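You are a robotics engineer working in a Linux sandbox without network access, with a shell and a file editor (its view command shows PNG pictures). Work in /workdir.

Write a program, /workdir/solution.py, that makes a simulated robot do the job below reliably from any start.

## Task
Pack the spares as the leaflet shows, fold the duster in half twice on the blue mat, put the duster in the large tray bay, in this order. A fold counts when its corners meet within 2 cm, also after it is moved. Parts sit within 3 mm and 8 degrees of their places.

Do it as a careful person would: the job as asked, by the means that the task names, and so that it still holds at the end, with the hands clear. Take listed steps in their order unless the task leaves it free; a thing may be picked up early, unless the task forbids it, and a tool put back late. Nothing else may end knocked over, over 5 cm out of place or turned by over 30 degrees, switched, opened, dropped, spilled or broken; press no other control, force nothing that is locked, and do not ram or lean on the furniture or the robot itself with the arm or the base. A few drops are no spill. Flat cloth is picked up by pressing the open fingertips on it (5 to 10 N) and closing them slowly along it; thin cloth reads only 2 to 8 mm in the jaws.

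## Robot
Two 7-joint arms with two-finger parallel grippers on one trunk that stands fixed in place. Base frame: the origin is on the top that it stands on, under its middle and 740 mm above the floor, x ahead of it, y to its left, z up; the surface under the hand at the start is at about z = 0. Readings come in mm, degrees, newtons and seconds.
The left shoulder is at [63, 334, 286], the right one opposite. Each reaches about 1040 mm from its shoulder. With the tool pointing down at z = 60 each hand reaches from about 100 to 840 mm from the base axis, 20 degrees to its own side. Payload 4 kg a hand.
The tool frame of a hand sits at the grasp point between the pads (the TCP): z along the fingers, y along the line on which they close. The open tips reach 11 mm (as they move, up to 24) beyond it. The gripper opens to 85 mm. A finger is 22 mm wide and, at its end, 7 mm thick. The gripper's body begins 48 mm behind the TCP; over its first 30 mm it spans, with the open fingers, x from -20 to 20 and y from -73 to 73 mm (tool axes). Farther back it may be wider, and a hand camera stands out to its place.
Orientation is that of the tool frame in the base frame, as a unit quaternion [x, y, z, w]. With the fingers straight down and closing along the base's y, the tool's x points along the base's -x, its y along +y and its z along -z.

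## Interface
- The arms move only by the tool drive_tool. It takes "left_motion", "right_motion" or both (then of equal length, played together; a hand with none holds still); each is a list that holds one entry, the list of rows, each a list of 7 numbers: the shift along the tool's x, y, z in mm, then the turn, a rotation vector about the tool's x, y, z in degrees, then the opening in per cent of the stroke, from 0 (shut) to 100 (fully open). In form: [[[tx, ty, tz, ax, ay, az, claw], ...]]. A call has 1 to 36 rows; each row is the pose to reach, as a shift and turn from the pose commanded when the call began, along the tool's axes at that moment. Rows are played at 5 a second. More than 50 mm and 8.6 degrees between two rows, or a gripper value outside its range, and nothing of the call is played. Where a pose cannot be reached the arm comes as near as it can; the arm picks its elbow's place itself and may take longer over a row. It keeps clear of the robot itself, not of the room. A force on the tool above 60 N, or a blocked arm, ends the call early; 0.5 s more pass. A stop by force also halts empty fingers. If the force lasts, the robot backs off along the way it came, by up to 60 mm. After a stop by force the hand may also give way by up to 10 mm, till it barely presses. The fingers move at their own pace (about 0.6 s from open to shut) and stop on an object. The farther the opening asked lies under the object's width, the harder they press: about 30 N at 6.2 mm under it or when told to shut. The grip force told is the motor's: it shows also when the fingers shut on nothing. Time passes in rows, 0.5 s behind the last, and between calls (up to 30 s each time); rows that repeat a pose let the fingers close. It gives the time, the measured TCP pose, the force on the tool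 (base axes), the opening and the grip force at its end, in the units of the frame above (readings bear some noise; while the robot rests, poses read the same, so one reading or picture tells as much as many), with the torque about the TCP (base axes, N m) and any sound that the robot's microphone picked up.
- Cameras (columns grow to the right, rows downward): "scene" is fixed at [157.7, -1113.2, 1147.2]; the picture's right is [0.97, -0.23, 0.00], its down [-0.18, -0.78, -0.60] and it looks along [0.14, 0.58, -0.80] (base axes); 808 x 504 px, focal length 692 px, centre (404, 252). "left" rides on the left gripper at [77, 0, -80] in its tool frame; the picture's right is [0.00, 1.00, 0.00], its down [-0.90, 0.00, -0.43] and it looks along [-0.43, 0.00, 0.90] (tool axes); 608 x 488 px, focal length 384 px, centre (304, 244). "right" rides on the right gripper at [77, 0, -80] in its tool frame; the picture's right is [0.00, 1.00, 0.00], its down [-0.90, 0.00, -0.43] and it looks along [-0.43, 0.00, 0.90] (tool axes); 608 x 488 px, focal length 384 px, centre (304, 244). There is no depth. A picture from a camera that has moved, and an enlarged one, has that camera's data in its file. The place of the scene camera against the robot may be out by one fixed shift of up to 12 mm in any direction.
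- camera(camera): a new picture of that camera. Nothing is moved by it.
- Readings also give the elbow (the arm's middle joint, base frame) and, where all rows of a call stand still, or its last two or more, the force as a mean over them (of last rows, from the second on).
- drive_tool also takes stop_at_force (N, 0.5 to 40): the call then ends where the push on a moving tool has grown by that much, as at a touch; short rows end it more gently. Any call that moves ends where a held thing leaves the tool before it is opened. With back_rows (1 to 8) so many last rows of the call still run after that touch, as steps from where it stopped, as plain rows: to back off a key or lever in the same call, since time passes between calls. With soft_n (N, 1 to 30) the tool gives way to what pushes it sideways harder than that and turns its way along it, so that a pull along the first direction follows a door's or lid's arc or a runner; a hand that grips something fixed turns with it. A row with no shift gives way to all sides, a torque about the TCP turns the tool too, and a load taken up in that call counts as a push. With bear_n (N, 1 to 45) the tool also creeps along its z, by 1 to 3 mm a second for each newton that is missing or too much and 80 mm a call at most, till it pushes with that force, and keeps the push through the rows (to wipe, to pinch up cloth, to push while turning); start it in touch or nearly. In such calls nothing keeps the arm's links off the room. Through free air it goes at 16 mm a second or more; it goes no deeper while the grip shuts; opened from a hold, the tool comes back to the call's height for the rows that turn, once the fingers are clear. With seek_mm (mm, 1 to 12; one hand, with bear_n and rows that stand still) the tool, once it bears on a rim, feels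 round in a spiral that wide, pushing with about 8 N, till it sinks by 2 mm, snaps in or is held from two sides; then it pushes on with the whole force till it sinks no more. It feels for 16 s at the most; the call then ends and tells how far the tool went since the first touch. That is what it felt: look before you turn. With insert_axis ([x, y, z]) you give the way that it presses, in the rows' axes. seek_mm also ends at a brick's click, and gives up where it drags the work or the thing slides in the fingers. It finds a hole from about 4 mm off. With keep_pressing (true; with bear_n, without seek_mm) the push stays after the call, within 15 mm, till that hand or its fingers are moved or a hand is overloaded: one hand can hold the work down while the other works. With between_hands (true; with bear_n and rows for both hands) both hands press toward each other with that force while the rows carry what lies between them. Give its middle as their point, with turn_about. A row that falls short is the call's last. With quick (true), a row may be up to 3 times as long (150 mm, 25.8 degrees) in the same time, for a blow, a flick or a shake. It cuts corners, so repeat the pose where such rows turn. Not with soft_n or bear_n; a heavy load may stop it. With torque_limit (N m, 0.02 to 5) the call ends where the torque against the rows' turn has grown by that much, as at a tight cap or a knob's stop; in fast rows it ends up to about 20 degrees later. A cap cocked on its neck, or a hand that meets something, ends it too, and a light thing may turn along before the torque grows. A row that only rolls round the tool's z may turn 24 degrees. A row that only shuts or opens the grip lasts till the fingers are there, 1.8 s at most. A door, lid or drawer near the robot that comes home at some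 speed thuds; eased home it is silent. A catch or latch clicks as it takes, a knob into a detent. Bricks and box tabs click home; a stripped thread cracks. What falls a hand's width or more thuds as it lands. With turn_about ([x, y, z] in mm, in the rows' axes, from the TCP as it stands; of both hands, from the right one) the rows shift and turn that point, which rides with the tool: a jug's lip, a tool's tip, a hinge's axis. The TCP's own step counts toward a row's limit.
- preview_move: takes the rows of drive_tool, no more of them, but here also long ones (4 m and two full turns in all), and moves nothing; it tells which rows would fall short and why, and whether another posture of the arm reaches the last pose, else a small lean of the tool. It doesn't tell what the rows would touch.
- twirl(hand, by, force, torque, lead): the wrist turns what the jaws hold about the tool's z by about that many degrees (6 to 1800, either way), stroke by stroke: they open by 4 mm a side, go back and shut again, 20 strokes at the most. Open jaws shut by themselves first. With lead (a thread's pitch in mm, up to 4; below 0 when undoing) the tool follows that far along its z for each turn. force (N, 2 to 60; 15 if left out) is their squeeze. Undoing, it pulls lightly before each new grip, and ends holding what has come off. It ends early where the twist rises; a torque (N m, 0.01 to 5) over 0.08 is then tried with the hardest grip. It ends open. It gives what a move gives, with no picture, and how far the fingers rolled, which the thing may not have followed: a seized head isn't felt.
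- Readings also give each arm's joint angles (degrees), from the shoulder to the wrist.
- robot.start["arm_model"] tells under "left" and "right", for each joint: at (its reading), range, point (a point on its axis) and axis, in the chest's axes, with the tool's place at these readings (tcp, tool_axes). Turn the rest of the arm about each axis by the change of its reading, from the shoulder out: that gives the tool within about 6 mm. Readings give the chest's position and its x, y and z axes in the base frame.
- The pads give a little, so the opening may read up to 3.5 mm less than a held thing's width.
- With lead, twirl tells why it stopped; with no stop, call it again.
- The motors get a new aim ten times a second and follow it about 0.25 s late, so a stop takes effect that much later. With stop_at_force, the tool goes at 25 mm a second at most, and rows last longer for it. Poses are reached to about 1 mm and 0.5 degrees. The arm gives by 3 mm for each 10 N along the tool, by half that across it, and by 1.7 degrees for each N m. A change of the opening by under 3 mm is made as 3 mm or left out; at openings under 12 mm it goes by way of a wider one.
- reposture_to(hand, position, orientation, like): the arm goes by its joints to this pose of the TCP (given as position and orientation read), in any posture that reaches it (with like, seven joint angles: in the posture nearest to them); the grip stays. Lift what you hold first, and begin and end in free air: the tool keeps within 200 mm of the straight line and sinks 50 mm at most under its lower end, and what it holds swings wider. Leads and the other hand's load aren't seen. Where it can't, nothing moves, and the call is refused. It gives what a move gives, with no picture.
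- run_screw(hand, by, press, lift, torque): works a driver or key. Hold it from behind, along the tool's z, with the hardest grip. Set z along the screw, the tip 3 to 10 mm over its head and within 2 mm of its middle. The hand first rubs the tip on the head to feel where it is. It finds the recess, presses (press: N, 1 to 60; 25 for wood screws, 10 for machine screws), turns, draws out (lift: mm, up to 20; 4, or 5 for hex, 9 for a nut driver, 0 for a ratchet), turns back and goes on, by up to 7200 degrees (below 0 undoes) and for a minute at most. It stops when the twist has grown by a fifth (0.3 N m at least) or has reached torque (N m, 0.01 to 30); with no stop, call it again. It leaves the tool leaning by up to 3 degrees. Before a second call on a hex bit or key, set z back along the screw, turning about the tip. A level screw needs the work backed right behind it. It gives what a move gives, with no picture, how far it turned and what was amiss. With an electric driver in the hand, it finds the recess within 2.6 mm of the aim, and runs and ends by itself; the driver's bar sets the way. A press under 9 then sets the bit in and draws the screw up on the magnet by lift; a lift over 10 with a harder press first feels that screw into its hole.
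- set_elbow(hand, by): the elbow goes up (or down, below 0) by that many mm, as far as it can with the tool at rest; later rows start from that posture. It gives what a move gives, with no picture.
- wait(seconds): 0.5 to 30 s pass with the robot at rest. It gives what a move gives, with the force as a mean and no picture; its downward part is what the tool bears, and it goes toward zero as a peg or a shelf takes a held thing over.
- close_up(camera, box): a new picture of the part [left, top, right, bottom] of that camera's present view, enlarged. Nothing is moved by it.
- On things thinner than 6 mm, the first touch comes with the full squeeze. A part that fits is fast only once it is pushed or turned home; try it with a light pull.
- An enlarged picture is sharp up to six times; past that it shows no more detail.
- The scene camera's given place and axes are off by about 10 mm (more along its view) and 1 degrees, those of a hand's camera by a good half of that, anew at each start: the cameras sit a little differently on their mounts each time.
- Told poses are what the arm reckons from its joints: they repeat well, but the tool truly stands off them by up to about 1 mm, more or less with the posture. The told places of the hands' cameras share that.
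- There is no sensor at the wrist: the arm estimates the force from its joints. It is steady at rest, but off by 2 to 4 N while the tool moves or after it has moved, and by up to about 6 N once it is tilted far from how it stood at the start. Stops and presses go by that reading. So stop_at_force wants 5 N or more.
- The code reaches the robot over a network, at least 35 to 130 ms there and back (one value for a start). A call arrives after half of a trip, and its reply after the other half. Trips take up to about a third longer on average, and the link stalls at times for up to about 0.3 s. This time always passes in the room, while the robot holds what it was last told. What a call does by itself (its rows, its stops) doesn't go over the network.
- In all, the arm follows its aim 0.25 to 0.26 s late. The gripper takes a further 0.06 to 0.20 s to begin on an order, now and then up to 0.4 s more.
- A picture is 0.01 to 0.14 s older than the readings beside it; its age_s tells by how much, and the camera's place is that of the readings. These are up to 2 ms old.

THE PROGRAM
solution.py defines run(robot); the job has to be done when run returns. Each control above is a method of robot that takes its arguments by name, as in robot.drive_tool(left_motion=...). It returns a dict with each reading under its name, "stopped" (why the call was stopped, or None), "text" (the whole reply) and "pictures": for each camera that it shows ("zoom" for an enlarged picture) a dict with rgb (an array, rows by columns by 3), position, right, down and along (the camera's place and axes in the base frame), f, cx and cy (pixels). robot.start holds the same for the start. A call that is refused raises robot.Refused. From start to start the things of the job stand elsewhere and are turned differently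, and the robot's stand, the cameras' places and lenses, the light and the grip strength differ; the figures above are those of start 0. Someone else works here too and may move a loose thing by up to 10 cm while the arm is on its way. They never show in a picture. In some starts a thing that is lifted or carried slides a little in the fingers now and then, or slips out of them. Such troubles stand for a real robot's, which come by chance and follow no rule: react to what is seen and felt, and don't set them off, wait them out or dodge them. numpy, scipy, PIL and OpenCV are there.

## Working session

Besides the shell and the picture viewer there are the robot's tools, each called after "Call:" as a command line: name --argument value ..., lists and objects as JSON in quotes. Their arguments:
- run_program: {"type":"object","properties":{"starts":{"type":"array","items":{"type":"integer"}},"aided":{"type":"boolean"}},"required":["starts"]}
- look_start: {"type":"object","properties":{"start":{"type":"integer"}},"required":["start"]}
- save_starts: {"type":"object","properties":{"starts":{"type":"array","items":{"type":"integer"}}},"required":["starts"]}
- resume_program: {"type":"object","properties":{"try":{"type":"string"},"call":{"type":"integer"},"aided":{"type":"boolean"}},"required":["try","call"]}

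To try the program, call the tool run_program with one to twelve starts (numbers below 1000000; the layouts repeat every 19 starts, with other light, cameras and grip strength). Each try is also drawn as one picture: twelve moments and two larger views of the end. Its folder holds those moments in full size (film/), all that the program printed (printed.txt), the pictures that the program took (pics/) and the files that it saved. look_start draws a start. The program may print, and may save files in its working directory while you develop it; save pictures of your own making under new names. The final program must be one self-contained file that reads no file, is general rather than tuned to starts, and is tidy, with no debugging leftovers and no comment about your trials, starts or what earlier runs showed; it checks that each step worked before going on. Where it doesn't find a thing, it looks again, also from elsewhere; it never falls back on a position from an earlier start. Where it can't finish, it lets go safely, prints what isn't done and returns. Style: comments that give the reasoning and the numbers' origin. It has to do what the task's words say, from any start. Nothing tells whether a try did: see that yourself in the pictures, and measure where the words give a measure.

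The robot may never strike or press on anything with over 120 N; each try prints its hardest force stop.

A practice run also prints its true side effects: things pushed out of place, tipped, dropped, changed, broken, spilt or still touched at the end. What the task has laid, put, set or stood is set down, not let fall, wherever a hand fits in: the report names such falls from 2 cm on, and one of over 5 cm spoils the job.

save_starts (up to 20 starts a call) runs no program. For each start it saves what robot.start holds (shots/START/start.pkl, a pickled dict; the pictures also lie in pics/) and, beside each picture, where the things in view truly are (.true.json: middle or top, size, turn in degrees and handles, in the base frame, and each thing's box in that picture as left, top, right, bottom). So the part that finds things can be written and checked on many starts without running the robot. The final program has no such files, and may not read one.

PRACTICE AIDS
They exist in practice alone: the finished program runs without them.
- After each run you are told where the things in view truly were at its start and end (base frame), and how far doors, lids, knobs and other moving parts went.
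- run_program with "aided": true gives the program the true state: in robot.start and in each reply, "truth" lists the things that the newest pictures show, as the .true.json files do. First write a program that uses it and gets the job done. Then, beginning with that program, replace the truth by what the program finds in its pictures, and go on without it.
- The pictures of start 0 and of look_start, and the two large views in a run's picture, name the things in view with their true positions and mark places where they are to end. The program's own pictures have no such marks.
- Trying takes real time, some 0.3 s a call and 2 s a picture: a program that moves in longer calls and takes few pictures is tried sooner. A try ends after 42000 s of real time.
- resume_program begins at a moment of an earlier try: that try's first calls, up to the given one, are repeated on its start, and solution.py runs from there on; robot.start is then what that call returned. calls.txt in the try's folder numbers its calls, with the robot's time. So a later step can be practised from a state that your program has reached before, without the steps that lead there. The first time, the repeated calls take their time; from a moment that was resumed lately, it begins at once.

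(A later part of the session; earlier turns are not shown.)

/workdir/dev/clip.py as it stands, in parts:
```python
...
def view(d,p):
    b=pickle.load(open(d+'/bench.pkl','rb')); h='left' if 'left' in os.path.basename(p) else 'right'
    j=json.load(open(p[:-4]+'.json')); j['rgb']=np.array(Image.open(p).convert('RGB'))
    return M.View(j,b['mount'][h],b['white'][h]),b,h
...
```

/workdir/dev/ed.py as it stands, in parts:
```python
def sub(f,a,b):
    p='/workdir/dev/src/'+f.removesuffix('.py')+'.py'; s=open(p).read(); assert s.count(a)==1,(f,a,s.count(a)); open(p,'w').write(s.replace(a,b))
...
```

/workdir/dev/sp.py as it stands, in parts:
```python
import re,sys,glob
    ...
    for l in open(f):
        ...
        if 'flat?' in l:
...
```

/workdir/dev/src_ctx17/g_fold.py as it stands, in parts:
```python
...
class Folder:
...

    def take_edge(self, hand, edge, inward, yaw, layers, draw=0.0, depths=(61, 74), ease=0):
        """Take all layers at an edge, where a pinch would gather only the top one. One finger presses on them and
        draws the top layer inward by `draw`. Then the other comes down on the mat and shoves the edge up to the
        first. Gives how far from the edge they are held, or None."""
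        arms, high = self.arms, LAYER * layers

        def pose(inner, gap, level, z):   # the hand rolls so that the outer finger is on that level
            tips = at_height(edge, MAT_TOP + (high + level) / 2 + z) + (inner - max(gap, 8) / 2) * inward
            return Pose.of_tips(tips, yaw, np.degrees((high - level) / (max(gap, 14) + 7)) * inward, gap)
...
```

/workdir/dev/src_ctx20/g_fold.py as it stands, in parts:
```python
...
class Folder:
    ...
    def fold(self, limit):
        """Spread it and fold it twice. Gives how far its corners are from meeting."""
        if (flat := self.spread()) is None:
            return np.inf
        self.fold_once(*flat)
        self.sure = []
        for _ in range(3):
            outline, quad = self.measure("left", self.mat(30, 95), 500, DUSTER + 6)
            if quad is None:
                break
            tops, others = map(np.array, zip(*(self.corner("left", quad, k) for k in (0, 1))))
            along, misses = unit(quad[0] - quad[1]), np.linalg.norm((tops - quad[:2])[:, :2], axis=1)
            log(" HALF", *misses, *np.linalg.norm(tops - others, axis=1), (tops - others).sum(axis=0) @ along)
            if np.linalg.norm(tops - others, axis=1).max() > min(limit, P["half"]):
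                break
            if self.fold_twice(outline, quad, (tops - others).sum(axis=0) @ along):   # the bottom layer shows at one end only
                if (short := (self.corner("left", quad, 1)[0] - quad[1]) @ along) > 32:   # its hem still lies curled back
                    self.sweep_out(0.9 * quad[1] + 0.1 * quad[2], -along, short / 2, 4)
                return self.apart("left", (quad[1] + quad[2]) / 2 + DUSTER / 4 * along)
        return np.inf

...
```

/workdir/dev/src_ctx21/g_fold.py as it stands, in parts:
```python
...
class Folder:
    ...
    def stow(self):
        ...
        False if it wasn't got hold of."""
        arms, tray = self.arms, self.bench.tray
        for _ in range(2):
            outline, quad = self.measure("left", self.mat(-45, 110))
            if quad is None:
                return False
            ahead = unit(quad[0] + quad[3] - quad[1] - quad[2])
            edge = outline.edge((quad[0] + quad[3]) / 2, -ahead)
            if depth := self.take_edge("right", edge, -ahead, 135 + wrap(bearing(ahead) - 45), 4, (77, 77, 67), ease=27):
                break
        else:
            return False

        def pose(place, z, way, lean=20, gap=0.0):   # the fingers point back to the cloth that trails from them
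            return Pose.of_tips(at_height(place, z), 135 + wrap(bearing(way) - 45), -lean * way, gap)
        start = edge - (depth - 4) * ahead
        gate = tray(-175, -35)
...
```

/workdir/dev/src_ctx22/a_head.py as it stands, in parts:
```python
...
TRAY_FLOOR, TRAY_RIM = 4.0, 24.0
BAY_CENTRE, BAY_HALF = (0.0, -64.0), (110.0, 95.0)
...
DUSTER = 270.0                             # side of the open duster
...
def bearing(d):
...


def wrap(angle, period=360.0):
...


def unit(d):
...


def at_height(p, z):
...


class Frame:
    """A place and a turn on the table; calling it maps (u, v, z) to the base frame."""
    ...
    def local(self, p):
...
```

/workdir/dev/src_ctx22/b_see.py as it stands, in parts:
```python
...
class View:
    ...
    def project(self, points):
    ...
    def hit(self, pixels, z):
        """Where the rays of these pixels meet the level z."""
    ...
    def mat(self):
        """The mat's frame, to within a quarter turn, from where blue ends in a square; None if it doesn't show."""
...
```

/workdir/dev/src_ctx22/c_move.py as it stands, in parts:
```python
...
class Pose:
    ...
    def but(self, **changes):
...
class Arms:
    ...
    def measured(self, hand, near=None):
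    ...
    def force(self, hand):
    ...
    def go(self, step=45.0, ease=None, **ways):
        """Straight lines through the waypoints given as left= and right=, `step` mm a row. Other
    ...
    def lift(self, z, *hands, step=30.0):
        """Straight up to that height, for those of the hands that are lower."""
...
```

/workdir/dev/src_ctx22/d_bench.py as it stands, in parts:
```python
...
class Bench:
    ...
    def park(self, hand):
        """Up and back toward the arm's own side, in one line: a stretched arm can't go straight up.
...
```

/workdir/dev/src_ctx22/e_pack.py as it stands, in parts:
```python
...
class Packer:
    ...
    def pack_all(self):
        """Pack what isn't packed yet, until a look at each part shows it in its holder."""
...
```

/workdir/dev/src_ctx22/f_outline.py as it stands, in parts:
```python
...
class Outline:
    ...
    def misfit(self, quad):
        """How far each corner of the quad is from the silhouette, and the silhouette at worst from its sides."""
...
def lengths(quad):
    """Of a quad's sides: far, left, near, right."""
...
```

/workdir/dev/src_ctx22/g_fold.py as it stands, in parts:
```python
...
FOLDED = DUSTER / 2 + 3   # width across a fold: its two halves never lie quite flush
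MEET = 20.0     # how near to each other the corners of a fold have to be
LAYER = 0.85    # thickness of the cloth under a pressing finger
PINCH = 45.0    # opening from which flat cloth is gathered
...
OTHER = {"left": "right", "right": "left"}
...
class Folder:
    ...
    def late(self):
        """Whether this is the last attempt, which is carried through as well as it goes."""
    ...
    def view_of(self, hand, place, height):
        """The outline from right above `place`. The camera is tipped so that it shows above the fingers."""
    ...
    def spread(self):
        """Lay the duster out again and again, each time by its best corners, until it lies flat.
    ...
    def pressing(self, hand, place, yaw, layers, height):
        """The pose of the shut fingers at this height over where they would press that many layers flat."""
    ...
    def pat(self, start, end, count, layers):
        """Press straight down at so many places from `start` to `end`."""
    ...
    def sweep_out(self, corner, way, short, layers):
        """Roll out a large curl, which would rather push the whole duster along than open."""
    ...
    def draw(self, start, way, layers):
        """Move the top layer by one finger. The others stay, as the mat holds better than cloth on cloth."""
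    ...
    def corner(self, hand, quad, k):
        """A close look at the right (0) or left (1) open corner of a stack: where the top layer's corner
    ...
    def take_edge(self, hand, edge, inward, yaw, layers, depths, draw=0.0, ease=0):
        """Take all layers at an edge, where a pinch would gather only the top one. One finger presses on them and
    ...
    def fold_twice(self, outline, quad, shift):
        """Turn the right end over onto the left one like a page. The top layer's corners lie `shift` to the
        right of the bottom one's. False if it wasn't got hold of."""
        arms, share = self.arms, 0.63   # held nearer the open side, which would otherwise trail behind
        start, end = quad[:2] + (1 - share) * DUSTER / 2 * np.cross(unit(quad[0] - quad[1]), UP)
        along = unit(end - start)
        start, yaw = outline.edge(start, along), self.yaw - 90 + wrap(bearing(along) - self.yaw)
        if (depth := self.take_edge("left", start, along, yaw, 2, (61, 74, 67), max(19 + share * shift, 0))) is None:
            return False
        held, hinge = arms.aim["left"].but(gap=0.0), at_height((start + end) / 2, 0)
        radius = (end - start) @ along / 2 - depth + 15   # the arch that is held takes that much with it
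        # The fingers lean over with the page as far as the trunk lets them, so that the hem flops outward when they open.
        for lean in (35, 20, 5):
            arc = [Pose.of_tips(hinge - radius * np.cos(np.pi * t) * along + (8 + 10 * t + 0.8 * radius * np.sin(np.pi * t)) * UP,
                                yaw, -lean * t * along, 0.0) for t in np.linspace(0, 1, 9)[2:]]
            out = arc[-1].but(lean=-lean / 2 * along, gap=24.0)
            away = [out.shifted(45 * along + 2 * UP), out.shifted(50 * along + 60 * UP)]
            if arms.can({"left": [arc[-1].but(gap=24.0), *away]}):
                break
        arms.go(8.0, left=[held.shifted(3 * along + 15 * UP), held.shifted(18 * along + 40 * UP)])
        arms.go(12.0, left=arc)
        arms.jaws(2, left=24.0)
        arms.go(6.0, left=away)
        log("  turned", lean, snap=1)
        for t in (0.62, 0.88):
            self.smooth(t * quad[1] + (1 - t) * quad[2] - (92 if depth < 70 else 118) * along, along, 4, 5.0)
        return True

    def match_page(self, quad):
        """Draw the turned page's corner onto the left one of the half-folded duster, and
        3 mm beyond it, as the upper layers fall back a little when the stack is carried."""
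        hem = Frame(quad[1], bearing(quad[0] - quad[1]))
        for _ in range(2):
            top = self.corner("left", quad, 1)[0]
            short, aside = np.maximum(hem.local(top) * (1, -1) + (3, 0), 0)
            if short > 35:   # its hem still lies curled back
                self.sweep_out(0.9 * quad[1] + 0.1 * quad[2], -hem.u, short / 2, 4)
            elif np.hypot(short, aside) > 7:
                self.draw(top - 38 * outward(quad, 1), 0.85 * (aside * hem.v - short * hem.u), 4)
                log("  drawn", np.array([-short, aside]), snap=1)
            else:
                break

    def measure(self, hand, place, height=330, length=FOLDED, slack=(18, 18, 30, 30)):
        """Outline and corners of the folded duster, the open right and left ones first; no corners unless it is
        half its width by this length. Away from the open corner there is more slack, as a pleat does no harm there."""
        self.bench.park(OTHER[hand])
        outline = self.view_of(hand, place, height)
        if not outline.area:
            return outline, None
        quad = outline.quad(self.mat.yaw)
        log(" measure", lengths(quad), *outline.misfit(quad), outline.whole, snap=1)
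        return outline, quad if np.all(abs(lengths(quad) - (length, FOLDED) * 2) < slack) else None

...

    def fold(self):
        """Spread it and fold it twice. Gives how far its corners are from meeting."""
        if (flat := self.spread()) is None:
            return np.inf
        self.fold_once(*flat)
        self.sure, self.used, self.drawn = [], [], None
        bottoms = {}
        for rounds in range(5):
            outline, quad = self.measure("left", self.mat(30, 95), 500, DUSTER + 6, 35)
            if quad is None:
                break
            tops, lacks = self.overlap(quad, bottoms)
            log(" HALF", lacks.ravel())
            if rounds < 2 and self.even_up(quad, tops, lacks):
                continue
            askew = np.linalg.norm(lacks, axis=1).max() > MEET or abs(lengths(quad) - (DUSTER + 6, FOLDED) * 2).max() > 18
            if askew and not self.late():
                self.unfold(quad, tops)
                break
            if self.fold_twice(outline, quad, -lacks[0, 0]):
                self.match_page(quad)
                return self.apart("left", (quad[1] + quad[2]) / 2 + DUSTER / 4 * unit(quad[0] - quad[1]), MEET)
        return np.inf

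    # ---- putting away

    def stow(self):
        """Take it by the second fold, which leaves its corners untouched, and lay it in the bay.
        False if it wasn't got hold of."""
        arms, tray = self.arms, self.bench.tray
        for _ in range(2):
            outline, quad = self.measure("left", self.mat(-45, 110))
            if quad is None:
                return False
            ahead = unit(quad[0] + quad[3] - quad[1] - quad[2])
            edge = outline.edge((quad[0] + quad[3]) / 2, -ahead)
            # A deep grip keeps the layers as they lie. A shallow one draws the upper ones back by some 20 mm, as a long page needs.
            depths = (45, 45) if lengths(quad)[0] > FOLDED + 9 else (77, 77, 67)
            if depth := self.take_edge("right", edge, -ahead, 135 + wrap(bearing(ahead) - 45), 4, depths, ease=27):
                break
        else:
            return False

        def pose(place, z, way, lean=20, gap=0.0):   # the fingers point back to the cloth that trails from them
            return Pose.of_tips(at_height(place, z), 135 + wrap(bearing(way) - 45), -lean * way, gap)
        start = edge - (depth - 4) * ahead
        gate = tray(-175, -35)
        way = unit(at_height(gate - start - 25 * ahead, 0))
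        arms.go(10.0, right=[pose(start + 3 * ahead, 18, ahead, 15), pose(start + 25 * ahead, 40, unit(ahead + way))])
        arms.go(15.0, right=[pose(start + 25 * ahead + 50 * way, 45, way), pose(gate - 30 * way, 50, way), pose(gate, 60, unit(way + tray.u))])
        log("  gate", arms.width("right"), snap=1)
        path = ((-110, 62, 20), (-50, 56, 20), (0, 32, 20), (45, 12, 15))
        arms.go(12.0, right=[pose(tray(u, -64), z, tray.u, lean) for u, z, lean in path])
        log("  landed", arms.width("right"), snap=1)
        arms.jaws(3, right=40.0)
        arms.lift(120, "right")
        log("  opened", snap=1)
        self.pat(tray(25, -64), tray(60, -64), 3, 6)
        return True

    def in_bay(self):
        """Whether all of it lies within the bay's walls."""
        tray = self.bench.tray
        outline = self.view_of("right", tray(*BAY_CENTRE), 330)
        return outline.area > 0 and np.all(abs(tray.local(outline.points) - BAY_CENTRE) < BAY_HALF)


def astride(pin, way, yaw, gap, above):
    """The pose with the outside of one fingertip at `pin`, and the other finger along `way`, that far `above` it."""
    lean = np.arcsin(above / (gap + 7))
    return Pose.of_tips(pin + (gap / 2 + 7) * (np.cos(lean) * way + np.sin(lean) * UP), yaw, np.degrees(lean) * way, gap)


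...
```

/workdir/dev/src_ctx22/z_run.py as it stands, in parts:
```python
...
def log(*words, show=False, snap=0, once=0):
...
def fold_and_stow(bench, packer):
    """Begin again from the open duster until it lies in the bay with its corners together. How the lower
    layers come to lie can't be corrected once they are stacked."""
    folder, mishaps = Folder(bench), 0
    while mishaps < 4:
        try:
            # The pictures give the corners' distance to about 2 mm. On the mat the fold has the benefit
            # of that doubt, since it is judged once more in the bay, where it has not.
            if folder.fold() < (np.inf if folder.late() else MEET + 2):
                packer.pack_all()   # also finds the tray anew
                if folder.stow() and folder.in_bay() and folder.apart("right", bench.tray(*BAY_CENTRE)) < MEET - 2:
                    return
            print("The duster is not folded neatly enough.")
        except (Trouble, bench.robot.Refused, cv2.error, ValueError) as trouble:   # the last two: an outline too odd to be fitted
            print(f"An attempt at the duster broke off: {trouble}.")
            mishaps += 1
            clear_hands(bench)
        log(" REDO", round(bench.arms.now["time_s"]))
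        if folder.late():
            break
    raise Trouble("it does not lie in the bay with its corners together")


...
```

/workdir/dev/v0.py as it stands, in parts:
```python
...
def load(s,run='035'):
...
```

```bash
cd /workdir; sed -n 368,410p dev/src_ctx15/g_fold.py; grep -h -i "felt" runs/17[5-9]_*/log.txt | grep " 45:" | cut -c1-170
```

```text
    def level(self, place):
        """Whether the shut fingers can be set down there, all on the mat or all on the bay's floor."""
        return abs(self.mat.local(place)).max() < MAT_HALF - 5 or np.all(abs(self.bench.tray.local(place) - BAY_CENTRE) + 16 < BAY_HALF)

    def feel(self, hand, quad, k, depths):
        """Count the layers that reach to within each of `depths` of a corner, by the height at which the shut
        fingers come to rest there, against that on a bare place nearby. A camera sees only the top one."""
        arms, way = self.arms, outward(quad, k)
        out = unit(quad[k] - quad[k ^ 1]), unit(quad[k] - quad[3 - k])
        beside = [quad[k] + 22 * a - along * b for along in (20, 60, 120) for a, b in (out, out[::-1])]
        places = [max(beside, key=self.level), *(quad[k] - (depth - 7) * way for depth in depths)]
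        for yaw in sorted((y for y in bearing(way) + (-90, 90, 270, 450) if -25 < y < 295), key=lambda y: abs(y - 135)):
            presses = [[self.pressing(hand, place, yaw, 0, z) for z in (32, 9, 3, -1, -1)] for place in places]
            if all(map(self.level, places)) and arms.can({hand: [presses[0][0].shifted(50 * UP), presses[0][1], presses[-1][1]]}):
                break
        else:
            log("  no feel")
            return np.zeros(len(depths))
        arms.go(**{hand: presses[0][0].shifted(50 * UP)})
        heights, above = [], presses[0][0]
        for press in presses:
            arms.go(25.0, **{hand: [above, *press]})
            heights.append(arms.measured(hand).place[2] - press[-1].place[2])
            above = press[0]
        arms.lift(110, hand)
        log("  felt", *(f"{d}:{h - heights[0]:.1f}" for d, h in zip(depths, heights[1:])), heights[0], snap=1)
        return (np.array(heights[1:]) - heights[0]) / LAYER

    def corner(self, hand, quad, k):
        """A close look at the right (0) or left (1) open corner of a stack: where the top layer's corner
        is, and the one that shows farthest from it."""
        frame = Frame(quad[k], bearing(outward(quad, k)) - 45)
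        view = self.bench.look(hand, Pose.looking(frame(-20, -50) if k else frame(-38, -38), 230, self.yaw - 45 - 45 * k, 19))
        top, other = (frame(*p) for p in layers_at(view, frame))
        log("  corner", k, self.mat.local(quad[k]), self.mat.local(top), self.mat.local(other), snap=view)
        return top, other

    # ---- folding

    def fold_once(self, quad):
        """Lift it by its midline, so that both halves hang equally long, and lay them toward the far side."""
        left, right = (quad[1] + quad[2]) / 2, (quad[0] + quad[3]) / 2
[186]   felt 45:3.6 22:2.6 16:2.4 10:2.2 0.7 -111,21,14 -112,21,4 -97,46,5 -98,51,4 |34
[209]   felt 45:2.2 20:-0.2 13:0.7 2.52 280,-143,15 278,-129,11 269,-119,18 260,-141,13 |27
[206]   felt 45:3.2 20:2.5 13:2.1 1.4 -95,33,7 -100,34,5 -96,43,4 -103,59,5 |27
[245]   felt 45:2.4 20:-0.5 13:-0.3 2.46 279,-130,9 278,-131,7 278,-120,6 265,-110,10 |25
[165]   felt 45:3.8 20:2.8 13:2.4 0.7 -99,73,19 -98,46,4 -84,26,4 -87,61,4 |52
[204]   felt 45:2.9 20:1.1 13:1.6 2.32 285,-122,14 267,-134,16 282,-142,5 285,-107,5 |35
[182]   felt 45:3.7 20:3.2 13:2.6 1.5 -86,62,17 -90,50,16 -91,44,5 -93,53,4 |22
[177]   felt 45:4.1 20:1.8 13:1.2 1.1 -74,52,12 -108,49,4 -94,30,4 -89,62,4 |34
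[217]   felt 45:2.9 20:1.3 13:0.6 1.31 338,-113,11 289,-120,5 295,-139,5 301,-108,5 |51
```

```bash
cd /workdir; cat > dev/hw.py <<'E'
import sys,glob,re,numpy as np
def cs(l): return np.array([[float(x) for x in m] for m in re.findall(r'(-?\d+),(-?\d+),(-?\d+)',l)])
R=[]
for d in [d for g in sys.argv[1].split(',') for d in sorted(glob.glob('/workdir/runs/'+g))]:
    st=None
    for l in open(d+'/log.txt'):
        if ' FLAT ' in l: st=0
        if st==0 and ' measure ' in l and len(C:=cs(l))==4:
            st=1; L=[float(x) for x in re.search(r'measure \[([^\]]*)\]',l).group(1).split()]
            R.append((*L,*(C[2]-C[3]),*(C[1]-C[0])))
R=np.array(R); R=R[(abs(R[:,1]-138)<20)&(abs(R[:,3]-138)<20)&(abs(R[:,4:]).max(1)<35)]
np.set_printoptions(precision=0,suppress=True,linewidth=200)
print(len(R))
for name,w,v in (('left',1,5),('right',3,8)):
    o=np.argsort(R[:,w]); print(name); print(' '.join('%d:%d'%(R[i,w],R[i,v]) for i in o))
o=np.argsort(R[:,0]); print('far len: Lu,Ru'); print(' '.join('%d:%d,%d'%(R[i,0],R[i,4],R[i,7]) for i in o))
E
python dev/hw.py '190_*,191_*,192_*,195_*,197_*,198_*'
```

```text
65
left
119:-2 121:15 121:15 130:-2 130:-6 132:16 132:2 133:-2 133:-17 133:5 134:2 134:1 134:5 134:7 134:-6 135:18 135:-6 135:4 135:-3 135:9 135:-13 135:-2 135:-1 136:-1 136:1 136:5 136:5 136:-6 136:-4 136:-19 136:-4 136:13 137:1 137:7 137:3 137:0 137:-8 137:1 138:4 138:-1 138:0 138:-1 138:2 138:-6 138:-2 138:-1 139:2 139:3 139:-10 139:-2 139:4 139:12 139:1 139:16 139:2 139:1 140:2 141:8 141:3 143:16 144:-27 145:-24 148:-14 151:-23 154:32
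right
120:-12 122:-9 122:22 122:15 124:2 124:4 125:18 125:-1 127:1 127:-15 127:-10 128:-24 128:15 129:-7 129:7 130:-1 130:7 130:-8 131:7 132:-7 132:-6 132:2 132:9 133:10 133:0 133:-24 133:-10 133:-1 133:8 133:-17 133:16 133:8 133:10 133:29 134:5 134:-12 134:13 134:-10 135:-10 135:9 135:-3 135:-2 135:2 135:1 135:15 136:0 136:2 136:8 137:0 137:10 137:-8 137:3 137:4 137:3 137:2 137:11 137:4 138:4 138:1 139:3 139:-23 140:-22 141:21 146:-23 153:32
far len: Lu,Ru
265:-7,6 270:2,5 271:3,-14 272:2,-3 273:-1,-7 273:-7,-1 274:2,5 274:5,-6 274:7,-1 274:4,-4 274:-13,-1 274:15,12 275:8,2 275:11,0 275:3,0 275:9,0 275:8,1 275:10,5 276:5,0 276:-1,-3 277:0,-4 277:12,3 277:-6,-7 277:10,4 277:-3,-5 277:3,2 277:1,-1 277:6,4 278:-7,-7 278:-10,-15 278:-3,-15 279:3,5 279:-4,-3 279:-2,-8 280:-7,-12 280:-13,-9 280:-3,-15 280:-3,-8 280:-8,-5 281:10,3 282:14,7 282:25,8 283:13,1 283:-8,-14 283:-9,-13 283:13,7 283:25,18 284:14,12 284:-5,-7 285:-11,-28 286:-12,-17 286:17,18 286:14,12 286:11,12 287:18,30 287:-7,-9 287:-7,-11 289:-10,-9 290:-13,-17 290:24,13 291:15,12 291:-15,-18 294:-17,-19 295:27,18 297:21,28
```

```bash
cd /workdir; python dev/sp.py '197_*' | cut -c1-900; python dev/sp.py '192_*' | cut -c1-400
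```

```text
85: .22 D t .21 D t .39 P .43 .88 Pf .88 1/10/267 1/5/266 
    FLAT 664: 
86: .23 D t .40 D t .47 Pf .45 .47 Pf .47 .52 D t .46 P .45 .85 Pf .85 .94/15/232 1/20/267 1/19/267 Pf 1/19/267 .95/9/251 .99/16/260 1/19/268 P 1/19/268 .96/19/258 .99/17/264 Pf .99/17/264 .99/14/270 1/13/273 1/15/273 1/14/274 Pf 1/14/274 1/8/269 1/11/273 1/14/273 1/14/274 
    FLAT 1095: 
    REDO 1200: .25 D t .46 P .52 .57 P .57 .97/12/252 .98/7/252 Pf .98/7/252 .88 .90/5/231 Pf .90/5/231 .85 Pn .85 1/12/268 1/14/265 1/6/268 
    FLAT 1629: 
    REDO 1709: 
87: .23 D t .42 P .46 .96/10/256 .96/6/255 Pf .96/6/255 singly .32 P .32 .50 D t .42 D t .55 P .57 .97/23/266 .97/16/266 .98/17/266 .98/10/265 .98/10/266 
    FLAT 828: 
    REDO 915: .84 Pn .84 .95/14/250 .96/12/252 .95/21/247 .97/14/251 Pf .97/14/251 1/28/268 P 1/28/268 singly .28 D t .41 D t .48 P .48 .58 P .65 singly t singly .43 D t .53 P .49 .96/14/256 .97/6/259 .98/6/262 
    FLAT 1697: 
    REDO 1783: 
88: .22 D t .23 D t .55 Pf .50 .71 P .71 .99/10/266 .99/6/266 
    FLAT 572: 
    REDO 654: .89/11/226 .89/12/225 .88 Pn .88 .99/5/259 1/5/259 Pf 1/5/259 1/5/258 1/5/268 
    FLAT 837: 
    REDO 951: .25 D t .29 P .29 .51 P .49 .42 P .44 .80 P .80 .99/15/268 .99/16/262 1/6/266 
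    FLAT 1280: 
    REDO 1370: .82 P .82 .94/22/255 1/17/268 .99/18/267 1/20/270 Pf 1/20/270 .88 .93/21/240 .94/15/239 Pf .94/15/239 1/11/267 1/11/266 1/11/267 Pf 1/11/267 1/11/265 1/12/269 Pn 1/12/269 .95/10/254 .96/6/258 .97/13/254 .97/11/254 Pf .97/11/254 1/10/266 1/9/266 
    FLAT 1935: 
    REDO 2027: 
89: .22 D t .29 P .29 .68 P .68 .98/18/249 .98/12/249 .99/8/249 .96/8/241 Pn .96/8/241 1/4/256 1/4/266 
    FLAT 636: 
    REDO 739: .27 D t .43 Pf .42 .41 P .41 .56 P .60 .98/13/265 1/7/268 
    FLAT 1027: 
    REDO 1204: .23 D .25 D .29 D t .19 D t .51 P .53 .98/30/259 Pf .98/30/259 .98/20/264 1/20/269 1/20/268 P 1/20/268 .97/21/258 .97/20/260 .99/11/264 .99/12/264 
    FLAT 1669: 
    REDO 1784: 
90: .22 D t .45 Pf .49 .39 P .52 .46 D t .48 P .48 .98/10/264 1/14/266 1/22/270 Pf 1/22/270 1/20/270 1/8/270 1/5/270 
    FLAT 722: 
    REDO 807: .71 D t .43 P .41 .62 Pf .62 .70 P .70 .93/18/234 .92/24/236 Pn .92/24/236 .99/12/266 P .99/12/266 .96/15/258 .98/6/259 .99/5/258 
    FLAT 1208: 
    REDO 1387: .18 D .30 D t .45 D t .22 D t .19 D t .29 D t .36 P .42 .40 Pf .41 .45 Pf .45 .46 P .47 .52 D t .27 D t 
    REDO 2093: 
91: .22 D t .45 P .49 .68 P .68 .99/13/262 Pf .99/13/262 .99/15/258 .93/25/243 .96/16/257 .97/17/262 Pn .97/17/262 .98/14/260 .98/6/260 .99/7/266 
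    FLAT 673: 
    REDO 767: .76 D t .42 P .45 .95/14/251 1/17/269 .97/16/246 .97/14/251 Pf .97/14/251 singly .30 D t .44 P .47 .95/22/261 .97/15/264 .99/12/265 1/8/268 
    FLAT 1249: 
    REDO 1360: .27 D t .51 P .56 .58 P .57 .93/20/251 .62 P .62 .37 P .40 .96/16/255 .96/15/264 .99/15/267 .92/36/261 .95/32/249 Pn .95/32/249 .97/25/253 .99/24/268 Pf .99/24/268 .96/18/248 .96/21/259 .98/33/266 .98/34/267 P .98/34/267 singly t singly .30 D t .46 P .44 .79 Pn .79 .91/24/230 .80 P .80 
    REDO 2358: 
92: .22 D t .19 D t .45 P .53 .94/14/257 .22 Pf .22 .64 Pf .64 .57 P .92/18/240 .54 D t .32 Pf .32 .41 D t .46 D t .48 P .51 .82 Pf .82 
    REDO 1196: .89/13/231 .91/10/229 .14 D t .46 D t .43 P .45 .71 P .71 singly .24 D t .32 D t .37 P .45 .92/26/257 .91/25/248 .92/20/258 .97/26/259 P .97/26/259 .97/29/263 .77 P .77 .97/32/264 .96/31/264 .46 D t .48 P .58 .11 D t 
    REDO 2180: 
93: .22 D t .43 P .44 .81 Pf .81 .94/8/235 Pn .94/8/235 .97/12/259 .98/4/259 .99/3/261 
    FLAT 554: 
94: .23 D t .44 P .49 .87 P .87 .95/20/257 .56 P .53 .86 P .86 .99/13/262 1/7/272 
    FLAT 659: singly t 
    REDO 775: .46 D t .44 P .51 .69 P .69 .88 .93/26/248 .95/27/251 P .95/27/251 .98/21/254 .96/11/253 .98/17/258 .98/7/255 Pf .98/7/255 .95/11/239 .94/10/228 1/6/259 
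    FLAT 1264: 
    REDO 1351: .88 Pn .88 .96/10/248 .97/6/245 .97/7/250 Pf .97/7/250 .99/9/262 1/8/262 
    FLAT 1496: 
    REDO 1610: 
68: .23 D t .47 P 1/19/267 1/8/269 
    FLAT 194: 
    REDO 359: .26 D .21 D t .46 P .98/32/254 .99/9/254 .99/3/254 1/3/263 
    FLAT 589: 
    REDO 760: 
69: .22 D t .43 P .95/7/258 .98/11/258 .98/6/258 Pf 1/3/266 
    FLAT 265: 
    REDO 379: .25 D t .51 P .91/27/227 .94/16/257 .95/19/256 .97/12/263 .97/13/263 Pf .97/9/250 .98/7/259 
    FLAT 660: 
    REDO 687: 
70: .22 D t .49 P .99/10/265 1/4/262 
    FLAT 210: 
    REDO 262: .51 D .51 Pn .51 P .57 D t .45 D t .47 Pf .43 P .97/21/266 .96/14/265 .97/9/264 .97/10/263 .97/10/264 
    FLAT 750: 
    REDO 804: 
71: .23 D t .41 Pf singly .34 P .44 D .43 P .42 P .97/16/254 .98/7/258 
    FLAT 418: 
    REDO 468: .51 D t .45 P .43 D t .44 P .57 P .64 P .97/26/264 .96/20/256 .92/16/241 .94/21/252 .94/20/252 P .99/21/267 1/18/266 1/20/265 Pf 
    REDO 1104: 
72: .22 D t .41 P .86 Pf .99/9/260 1/11/266 1/7/268 
    FLAT 261: 
    REDO 378: .26 D t .34 P .56 P .99/17/256 1/16/254 .17 D .98/12/260 Pf 1/16/264 1/9/263 1/9/264 
    FLAT 726: 
    REDO 760: 
73: .22 D t .18 D .20 Pf .39 D t .66 P .98/8/260 .97/17/253 .97/19/252 .98/21/251 Pf .33 P .49 D t 
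    REDO 530: .42 D t .44 P .30 D t .32 D t .29 D t .27 D t .35 D .40 Pf 
    REDO 949: 
74: .23 D t .51 P .98/7/265 
    FLAT 171: 
    REDO 194: .95/9/251 .96/6/254 Pf 1/6/266 
    FLAT 255: 
75: .22 D t .42 P .75 P 1/14/266 1/21/268 1/34/272 Pf 1/19/262 1/23/265 1/35/269 .91/44/240 .82 P .98/18/266 .97/28/264 .99/37/266 .98/38/264 .98/39/263 Pf .99/25/269 1/24/270 1/35/270 .99/26/263 1/30/268 Pf .99/25/260 .99/24/260 1/28/268 1/5/269 
    FLAT 744: 
    REDO 778: .92/6/241 Pf .99/6/262 
    FLAT 820: 
    REDO 853: 
76: .23 D t singly t .33 P .39 P .99/15/259 .99/18/262 .97/37/264 .99/24/263 Pf 1/19/262 .98/18/263 .97/14/264 .97/17/265 .97/16/264 Pn 1/17/267 1/11/268 1/8/268 
    FLAT 558: 
    REDO 731: .25 D .22 D t .55 P .85 Pf .98/18/257 .98/17/256 .98/16/255 .99/12/259 Pf .95/22/236 .95/20/235 .95/22/236 .96/29/240 .97/27/240 Pn .99/19/264 .99/19/268 1/21/270 1/11/272 1/12/272 Pf 1/14/268 1/14/266 1/8/264 
    FLAT 1446: 
    REDO 1645: 
77: .22 D t .23 D t .27 D t .28 D t .24 D t .25 D t .46 P .98/7/260 
    FLAT 400: 
    REDO 518: .26 D t .21 D t .27 D t .52 P singly t .34 Pf .68 Pf .72 Pf .82 Pn 
    REDO 977: 
78: .22 D t .27 D t .41 Pf .59 Pf .57 P .97/15/268 1/8/268 
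    FLAT 384: 
    REDO 426: .45 D t .48 Pf .73 Pf .69 P .99/13/258 1/14/260 1/12/267 1/12/268 Pf 1/14/260 1/13/260 1/6/260 
    FLAT 819: 
    REDO 870: 
79: .22 D t .42 P .95/7/241 Pf .98/17/255 .98/18/258 .99/15/265 .96/14/256 .96/16/258 Pn .99/14/259 1/16/263 .98/30/261 1/32/268 Pf 1/23/263 Pf 1/27/270 1/24/271 1/25/271 .95/24/238 1/42/270 P .99/28/266 .99/25/265 .99/22/268 .99/25/267 1/20/267 Pf singly 
    REDO 725: .20 D .20 D t .38 D .34 D t .56 P .88 .90/22/247 .90/23/244 .96/25/260 .98/28/264 Pf .97/17/260 .99/23/265 .99/25/264 1/22/264 1/22/265 Pn .96/13/258 .97/10/257 .98/10/249 .98/6/249 Pf 
    REDO 1336: 
```

```bash
cd /workdir; cat dev/ed.py; cat > /tmp/e1.py <<'E'
import sys; sys.path.insert(0,'dev'); from ed import *
sub('g_fold','''LAYER = 0.85 ''','''LIP = 15.0      # how high the top corner stands, from the crease that turning it over leaves
LAG = 9.0       # how far carrying the stack sets its top layer back; the next one goes half as far
LAYER = 0.85 ''')
sub('g_fold','(61, 74, 67)','(61, 74)')
s=open('dev/src/g_fold.py').read()
a=s.index('    def match_page('); b=s.index('    def measure(')
s=s[:a]+'''    def match_page(self, quad, hem):
        """Draw the turned page to where the carrying will set its corners back onto the two below them,
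        which are at the origin of `hem`. True if they have come near enough."""
        for rounds in range(3):
            top, other = hem.local(self.corner("left", quad, 1))
            pull = -top - (LAG, 0)
            pull[0] = max(pull[0], -2 * LAG - other[0])   # the next layer comes along, and must not stand out too far
            if rounds == 2 or np.linalg.norm(pull) < 5:
                break
            if top[0] > 30:   # its hem still lies curled back
                self.sweep_out(0.9 * quad[1] + 0.1 * quad[2], -hem.u, top[0] / 2, 4)
            else:   # the finger goes ahead of the corner, so that this is pulled and not pushed
                self.draw(hem(*(top - 27 + 45 * np.maximum(unit(pull) * (1, -1), 0) * (1, -1) + (54, 0))), hem(*pull * (1, 0.7)) - hem.centre, 4)
                log("  drawn", pull, snap=1)
        self.sure = [hem(*top)]
        log(" APART left", np.linalg.norm(top + (LAG, 0)), np.linalg.norm(other + (LAG / 2, 0)), snap=1)
        return np.linalg.norm(top + (LAG, 0)) < 12 and np.linalg.norm(other + (LAG / 2, 0)) < 16

    def thickness(self, hem, depths=(11, 17, 36)):
        """How thick the stack is at its open corner: where the shut fingers come to rest there, against the bare mat."""
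        arms, way, heights = self.arms, unit(hem.v - hem.u), []
        for place in (hem(-50, -10), *(hem.centre - (depth - 7) * way for depth in depths)):
            press = [self.pressing("left", place, 135 + wrap(bearing(way) - 45, 180), 4 * bool(heights), z) for z in (35, 14, 6, 1, -4, -4, -4)]
            arms.go(left=[arms.aim["left"].but(place=at_height(arms.aim["left"].place, max(arms.aim["left"].place[2], 70))), *press])
            heights.append(arms.measured("left").place[2])
            log("   press", heights[-1], arms.force("left"), press[-1].yaw, press[-1].lean)
        arms.lift(110, "left")
        log("  felt", self.mat.local(hem.centre), np.array(heights[1:]) - heights[0], snap=1)

'''+s[b:]
a=s.index('    def measure('); b=s.index('    def fold(')
s=s[:a]+'''    def measure(self, hand, place, height=330, length=FOLDED):
        """Outline and corners of the folded duster, the open right and left ones first; no corners unless
        it is about half its width by this length. A pleat may take 30 mm off a side and do no harm."""
        self.bench.park(OTHER[hand])
        outline = self.view_of(hand, place, height)
        if not outline.area:
            return outline, None
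        quad = outline.quad(self.mat.yaw)
        log(" measure", lengths(quad), *outline.misfit(quad), outline.whole, snap=1)
        return outline, quad if np.all(abs(lengths(quad) - (length, FOLDED) * 2) < 33) else None

'''+s[b:]
s=s.replace('''"""Spread it and fold it twice. Gives how far its corners are from meeting."""
        if (flat := self.spread()) is None:
            return np.inf''','''"""Spread it and fold it twice. True if it is fit to be put away."""
        if (flat := self.spread()) is None:
            return False''')
s=s.replace('500, DUSTER + 6, 35)','500, DUSTER + 6)')
a=s.index('                self.match_page(quad)\n'); b=s.index('    # ---- putting away')
s=s[:a]+'''                hem = Frame(tops[1], bearing(quad[0] - quad[1]))
                hem = Frame(hem(*lacks[1] / 2), hem.yaw)
                if good := self.match_page(quad, hem):
                    self.thickness(hem)
                return good or self.late()
        return False

'''+s[b:]
a=s.index('            # A deep grip keeps the layers as they lie.'); b=s.index('            if depth := self.take_edge("right"')
s=s[:a]+'''            # A deep grip keeps the layers nearly as they lie, where a shallow one draws the upper ones back by 20 mm.
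'''+s[b:].replace('4, depths, ease=27)','4, (77, 77, 67), ease=27)')
s=s.replace('path = ((-110, 62, 20), (-50, 56, 20), (0, 32, 20), (45, 12, 15))','path = ((-110, 62, 20), (-55, 56, 20), (-10, 32, 20), (32, 12, 15))')
s=s.replace('self.pat(tray(25, -64), tray(60, -64), 3, 6)','self.pat(tray(12, -64), tray(47, -64), 3, 6)')
a=s.index('    def in_bay('); b=s.index('def astride(')
s=s[:a]+'''    def lies_in_bay(self):
        """Whether all of it lies within the bay's walls, with the corners that show together."""
        tray = self.bench.tray
        outline, quad = self.measure("right", tray(*BAY_CENTRE))
        if quad is None:
            return False
        top, other = self.corner("right", quad, 1)
        self.sure = [top]
        at_rim = tray.local(outline.view.hit(outline.view.project(outline.points), TRAY_RIM))
        apart = max(np.linalg.norm((top - p)[:2]) for p in (other, quad[1]))
        log(" APART right", np.linalg.norm(top - other), np.linalg.norm((top - quad[1])[:2]), (abs(at_rim - BAY_CENTRE) - BAY_HALF).max(), snap=1)
        return np.all(abs(at_rim - BAY_CENTRE) < BAY_HALF) and np.hypot(apart, LIP) < MEET


'''+s[b:]
open('dev/src/g_fold.py','w').write(s)
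s=open('dev/src/z_run.py').read()
a=s.index("            # The pictures give the corners' distance"); b=s.index("                    return\n")
s=s[:a]+'''            if folder.fold():
                packer.pack_all()   # also finds the tray anew
                if folder.stow() and folder.lies_in_bay():
'''+s[b:]
open('dev/src/z_run.py','w').write(s)
E
python /tmp/e1.py; grep -n "def hit" -A8 dev/src/b_see.py; grep -h "landed\|opened" runs/198_start4[45]/log.txt; python - <<'E'
import pickle
for s in (44,45,55):
    b=pickle.load(open(f'/workdir/runs/198_start{s}/bench.pkl','rb')); print(b['tray'],b['mat'])
E
```

```text
def sub(f,a,b):
    p='/workdir/dev/src/'+f.removesuffix('.py')+'.py'; s=open(p).read(); assert s.count(a)==1,(f,a,s.count(a)); open(p,'w').write(s.replace(a,b))
def between(f,a,b,new):
    p='/workdir/dev/src/'+f.removesuffix('.py')+'.py'; s=open(p).read(); i=s.index(a); j=s.index(b,i); open(p,'w').write(s[:i]+new+s[j:])
37:    def hit(self, pixels, z):
38-        """Where the rays of these pixels meet the level z."""
39-        n = (np.asarray(pixels, float) - self.middle) / self.f
40-        rays = np.concatenate([n, np.ones_like(n[..., :1])], -1) @ self.axes.T
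41-        return self.place + rays * ((z - self.place[2]) / np.minimum(rays[..., 2:], -1e-3))
42-
43-    def plan(self, image, frame, z, half, step, outside=0.0):
44-        """`image` redrawn as a map of the level z: index [i, j] is (u, v) = (i, j) * step - half."""
45-        g = np.arange(-half, half + step / 2, step)
[219]   landed 6 122,43,11 124,38,4 139,33,4 142,29,4 |25
[222]   opened 291,-3,22 286,-8,11 300,-7,6 306,-8,5 |23
[249]   landed 6.4 113,30,16 110,25,6 112,25,5 114,21,4 |15
[252]   opened 307,-3,19 298,-8,8 298,-7,6 302,-8,5 |16
(array([ 389.30846279, -438.39086015,    0.        ]), -44.69640720616829) (array([ 160.85887775, -201.92476008,    0.        ]), -45.02216402656115)
(array([ 355.02265545, -403.09065907,    0.        ]), -45.23816712756126) (array([ 126.03896778, -165.10147864,    0.        ]), -44.9077254548433)
(array([ 390.68156368, -437.64885433,    0.        ]), -45.14244342785467) (array([ 159.55153374, -198.94809421,    0.        ]), -45.087899624054785)
```

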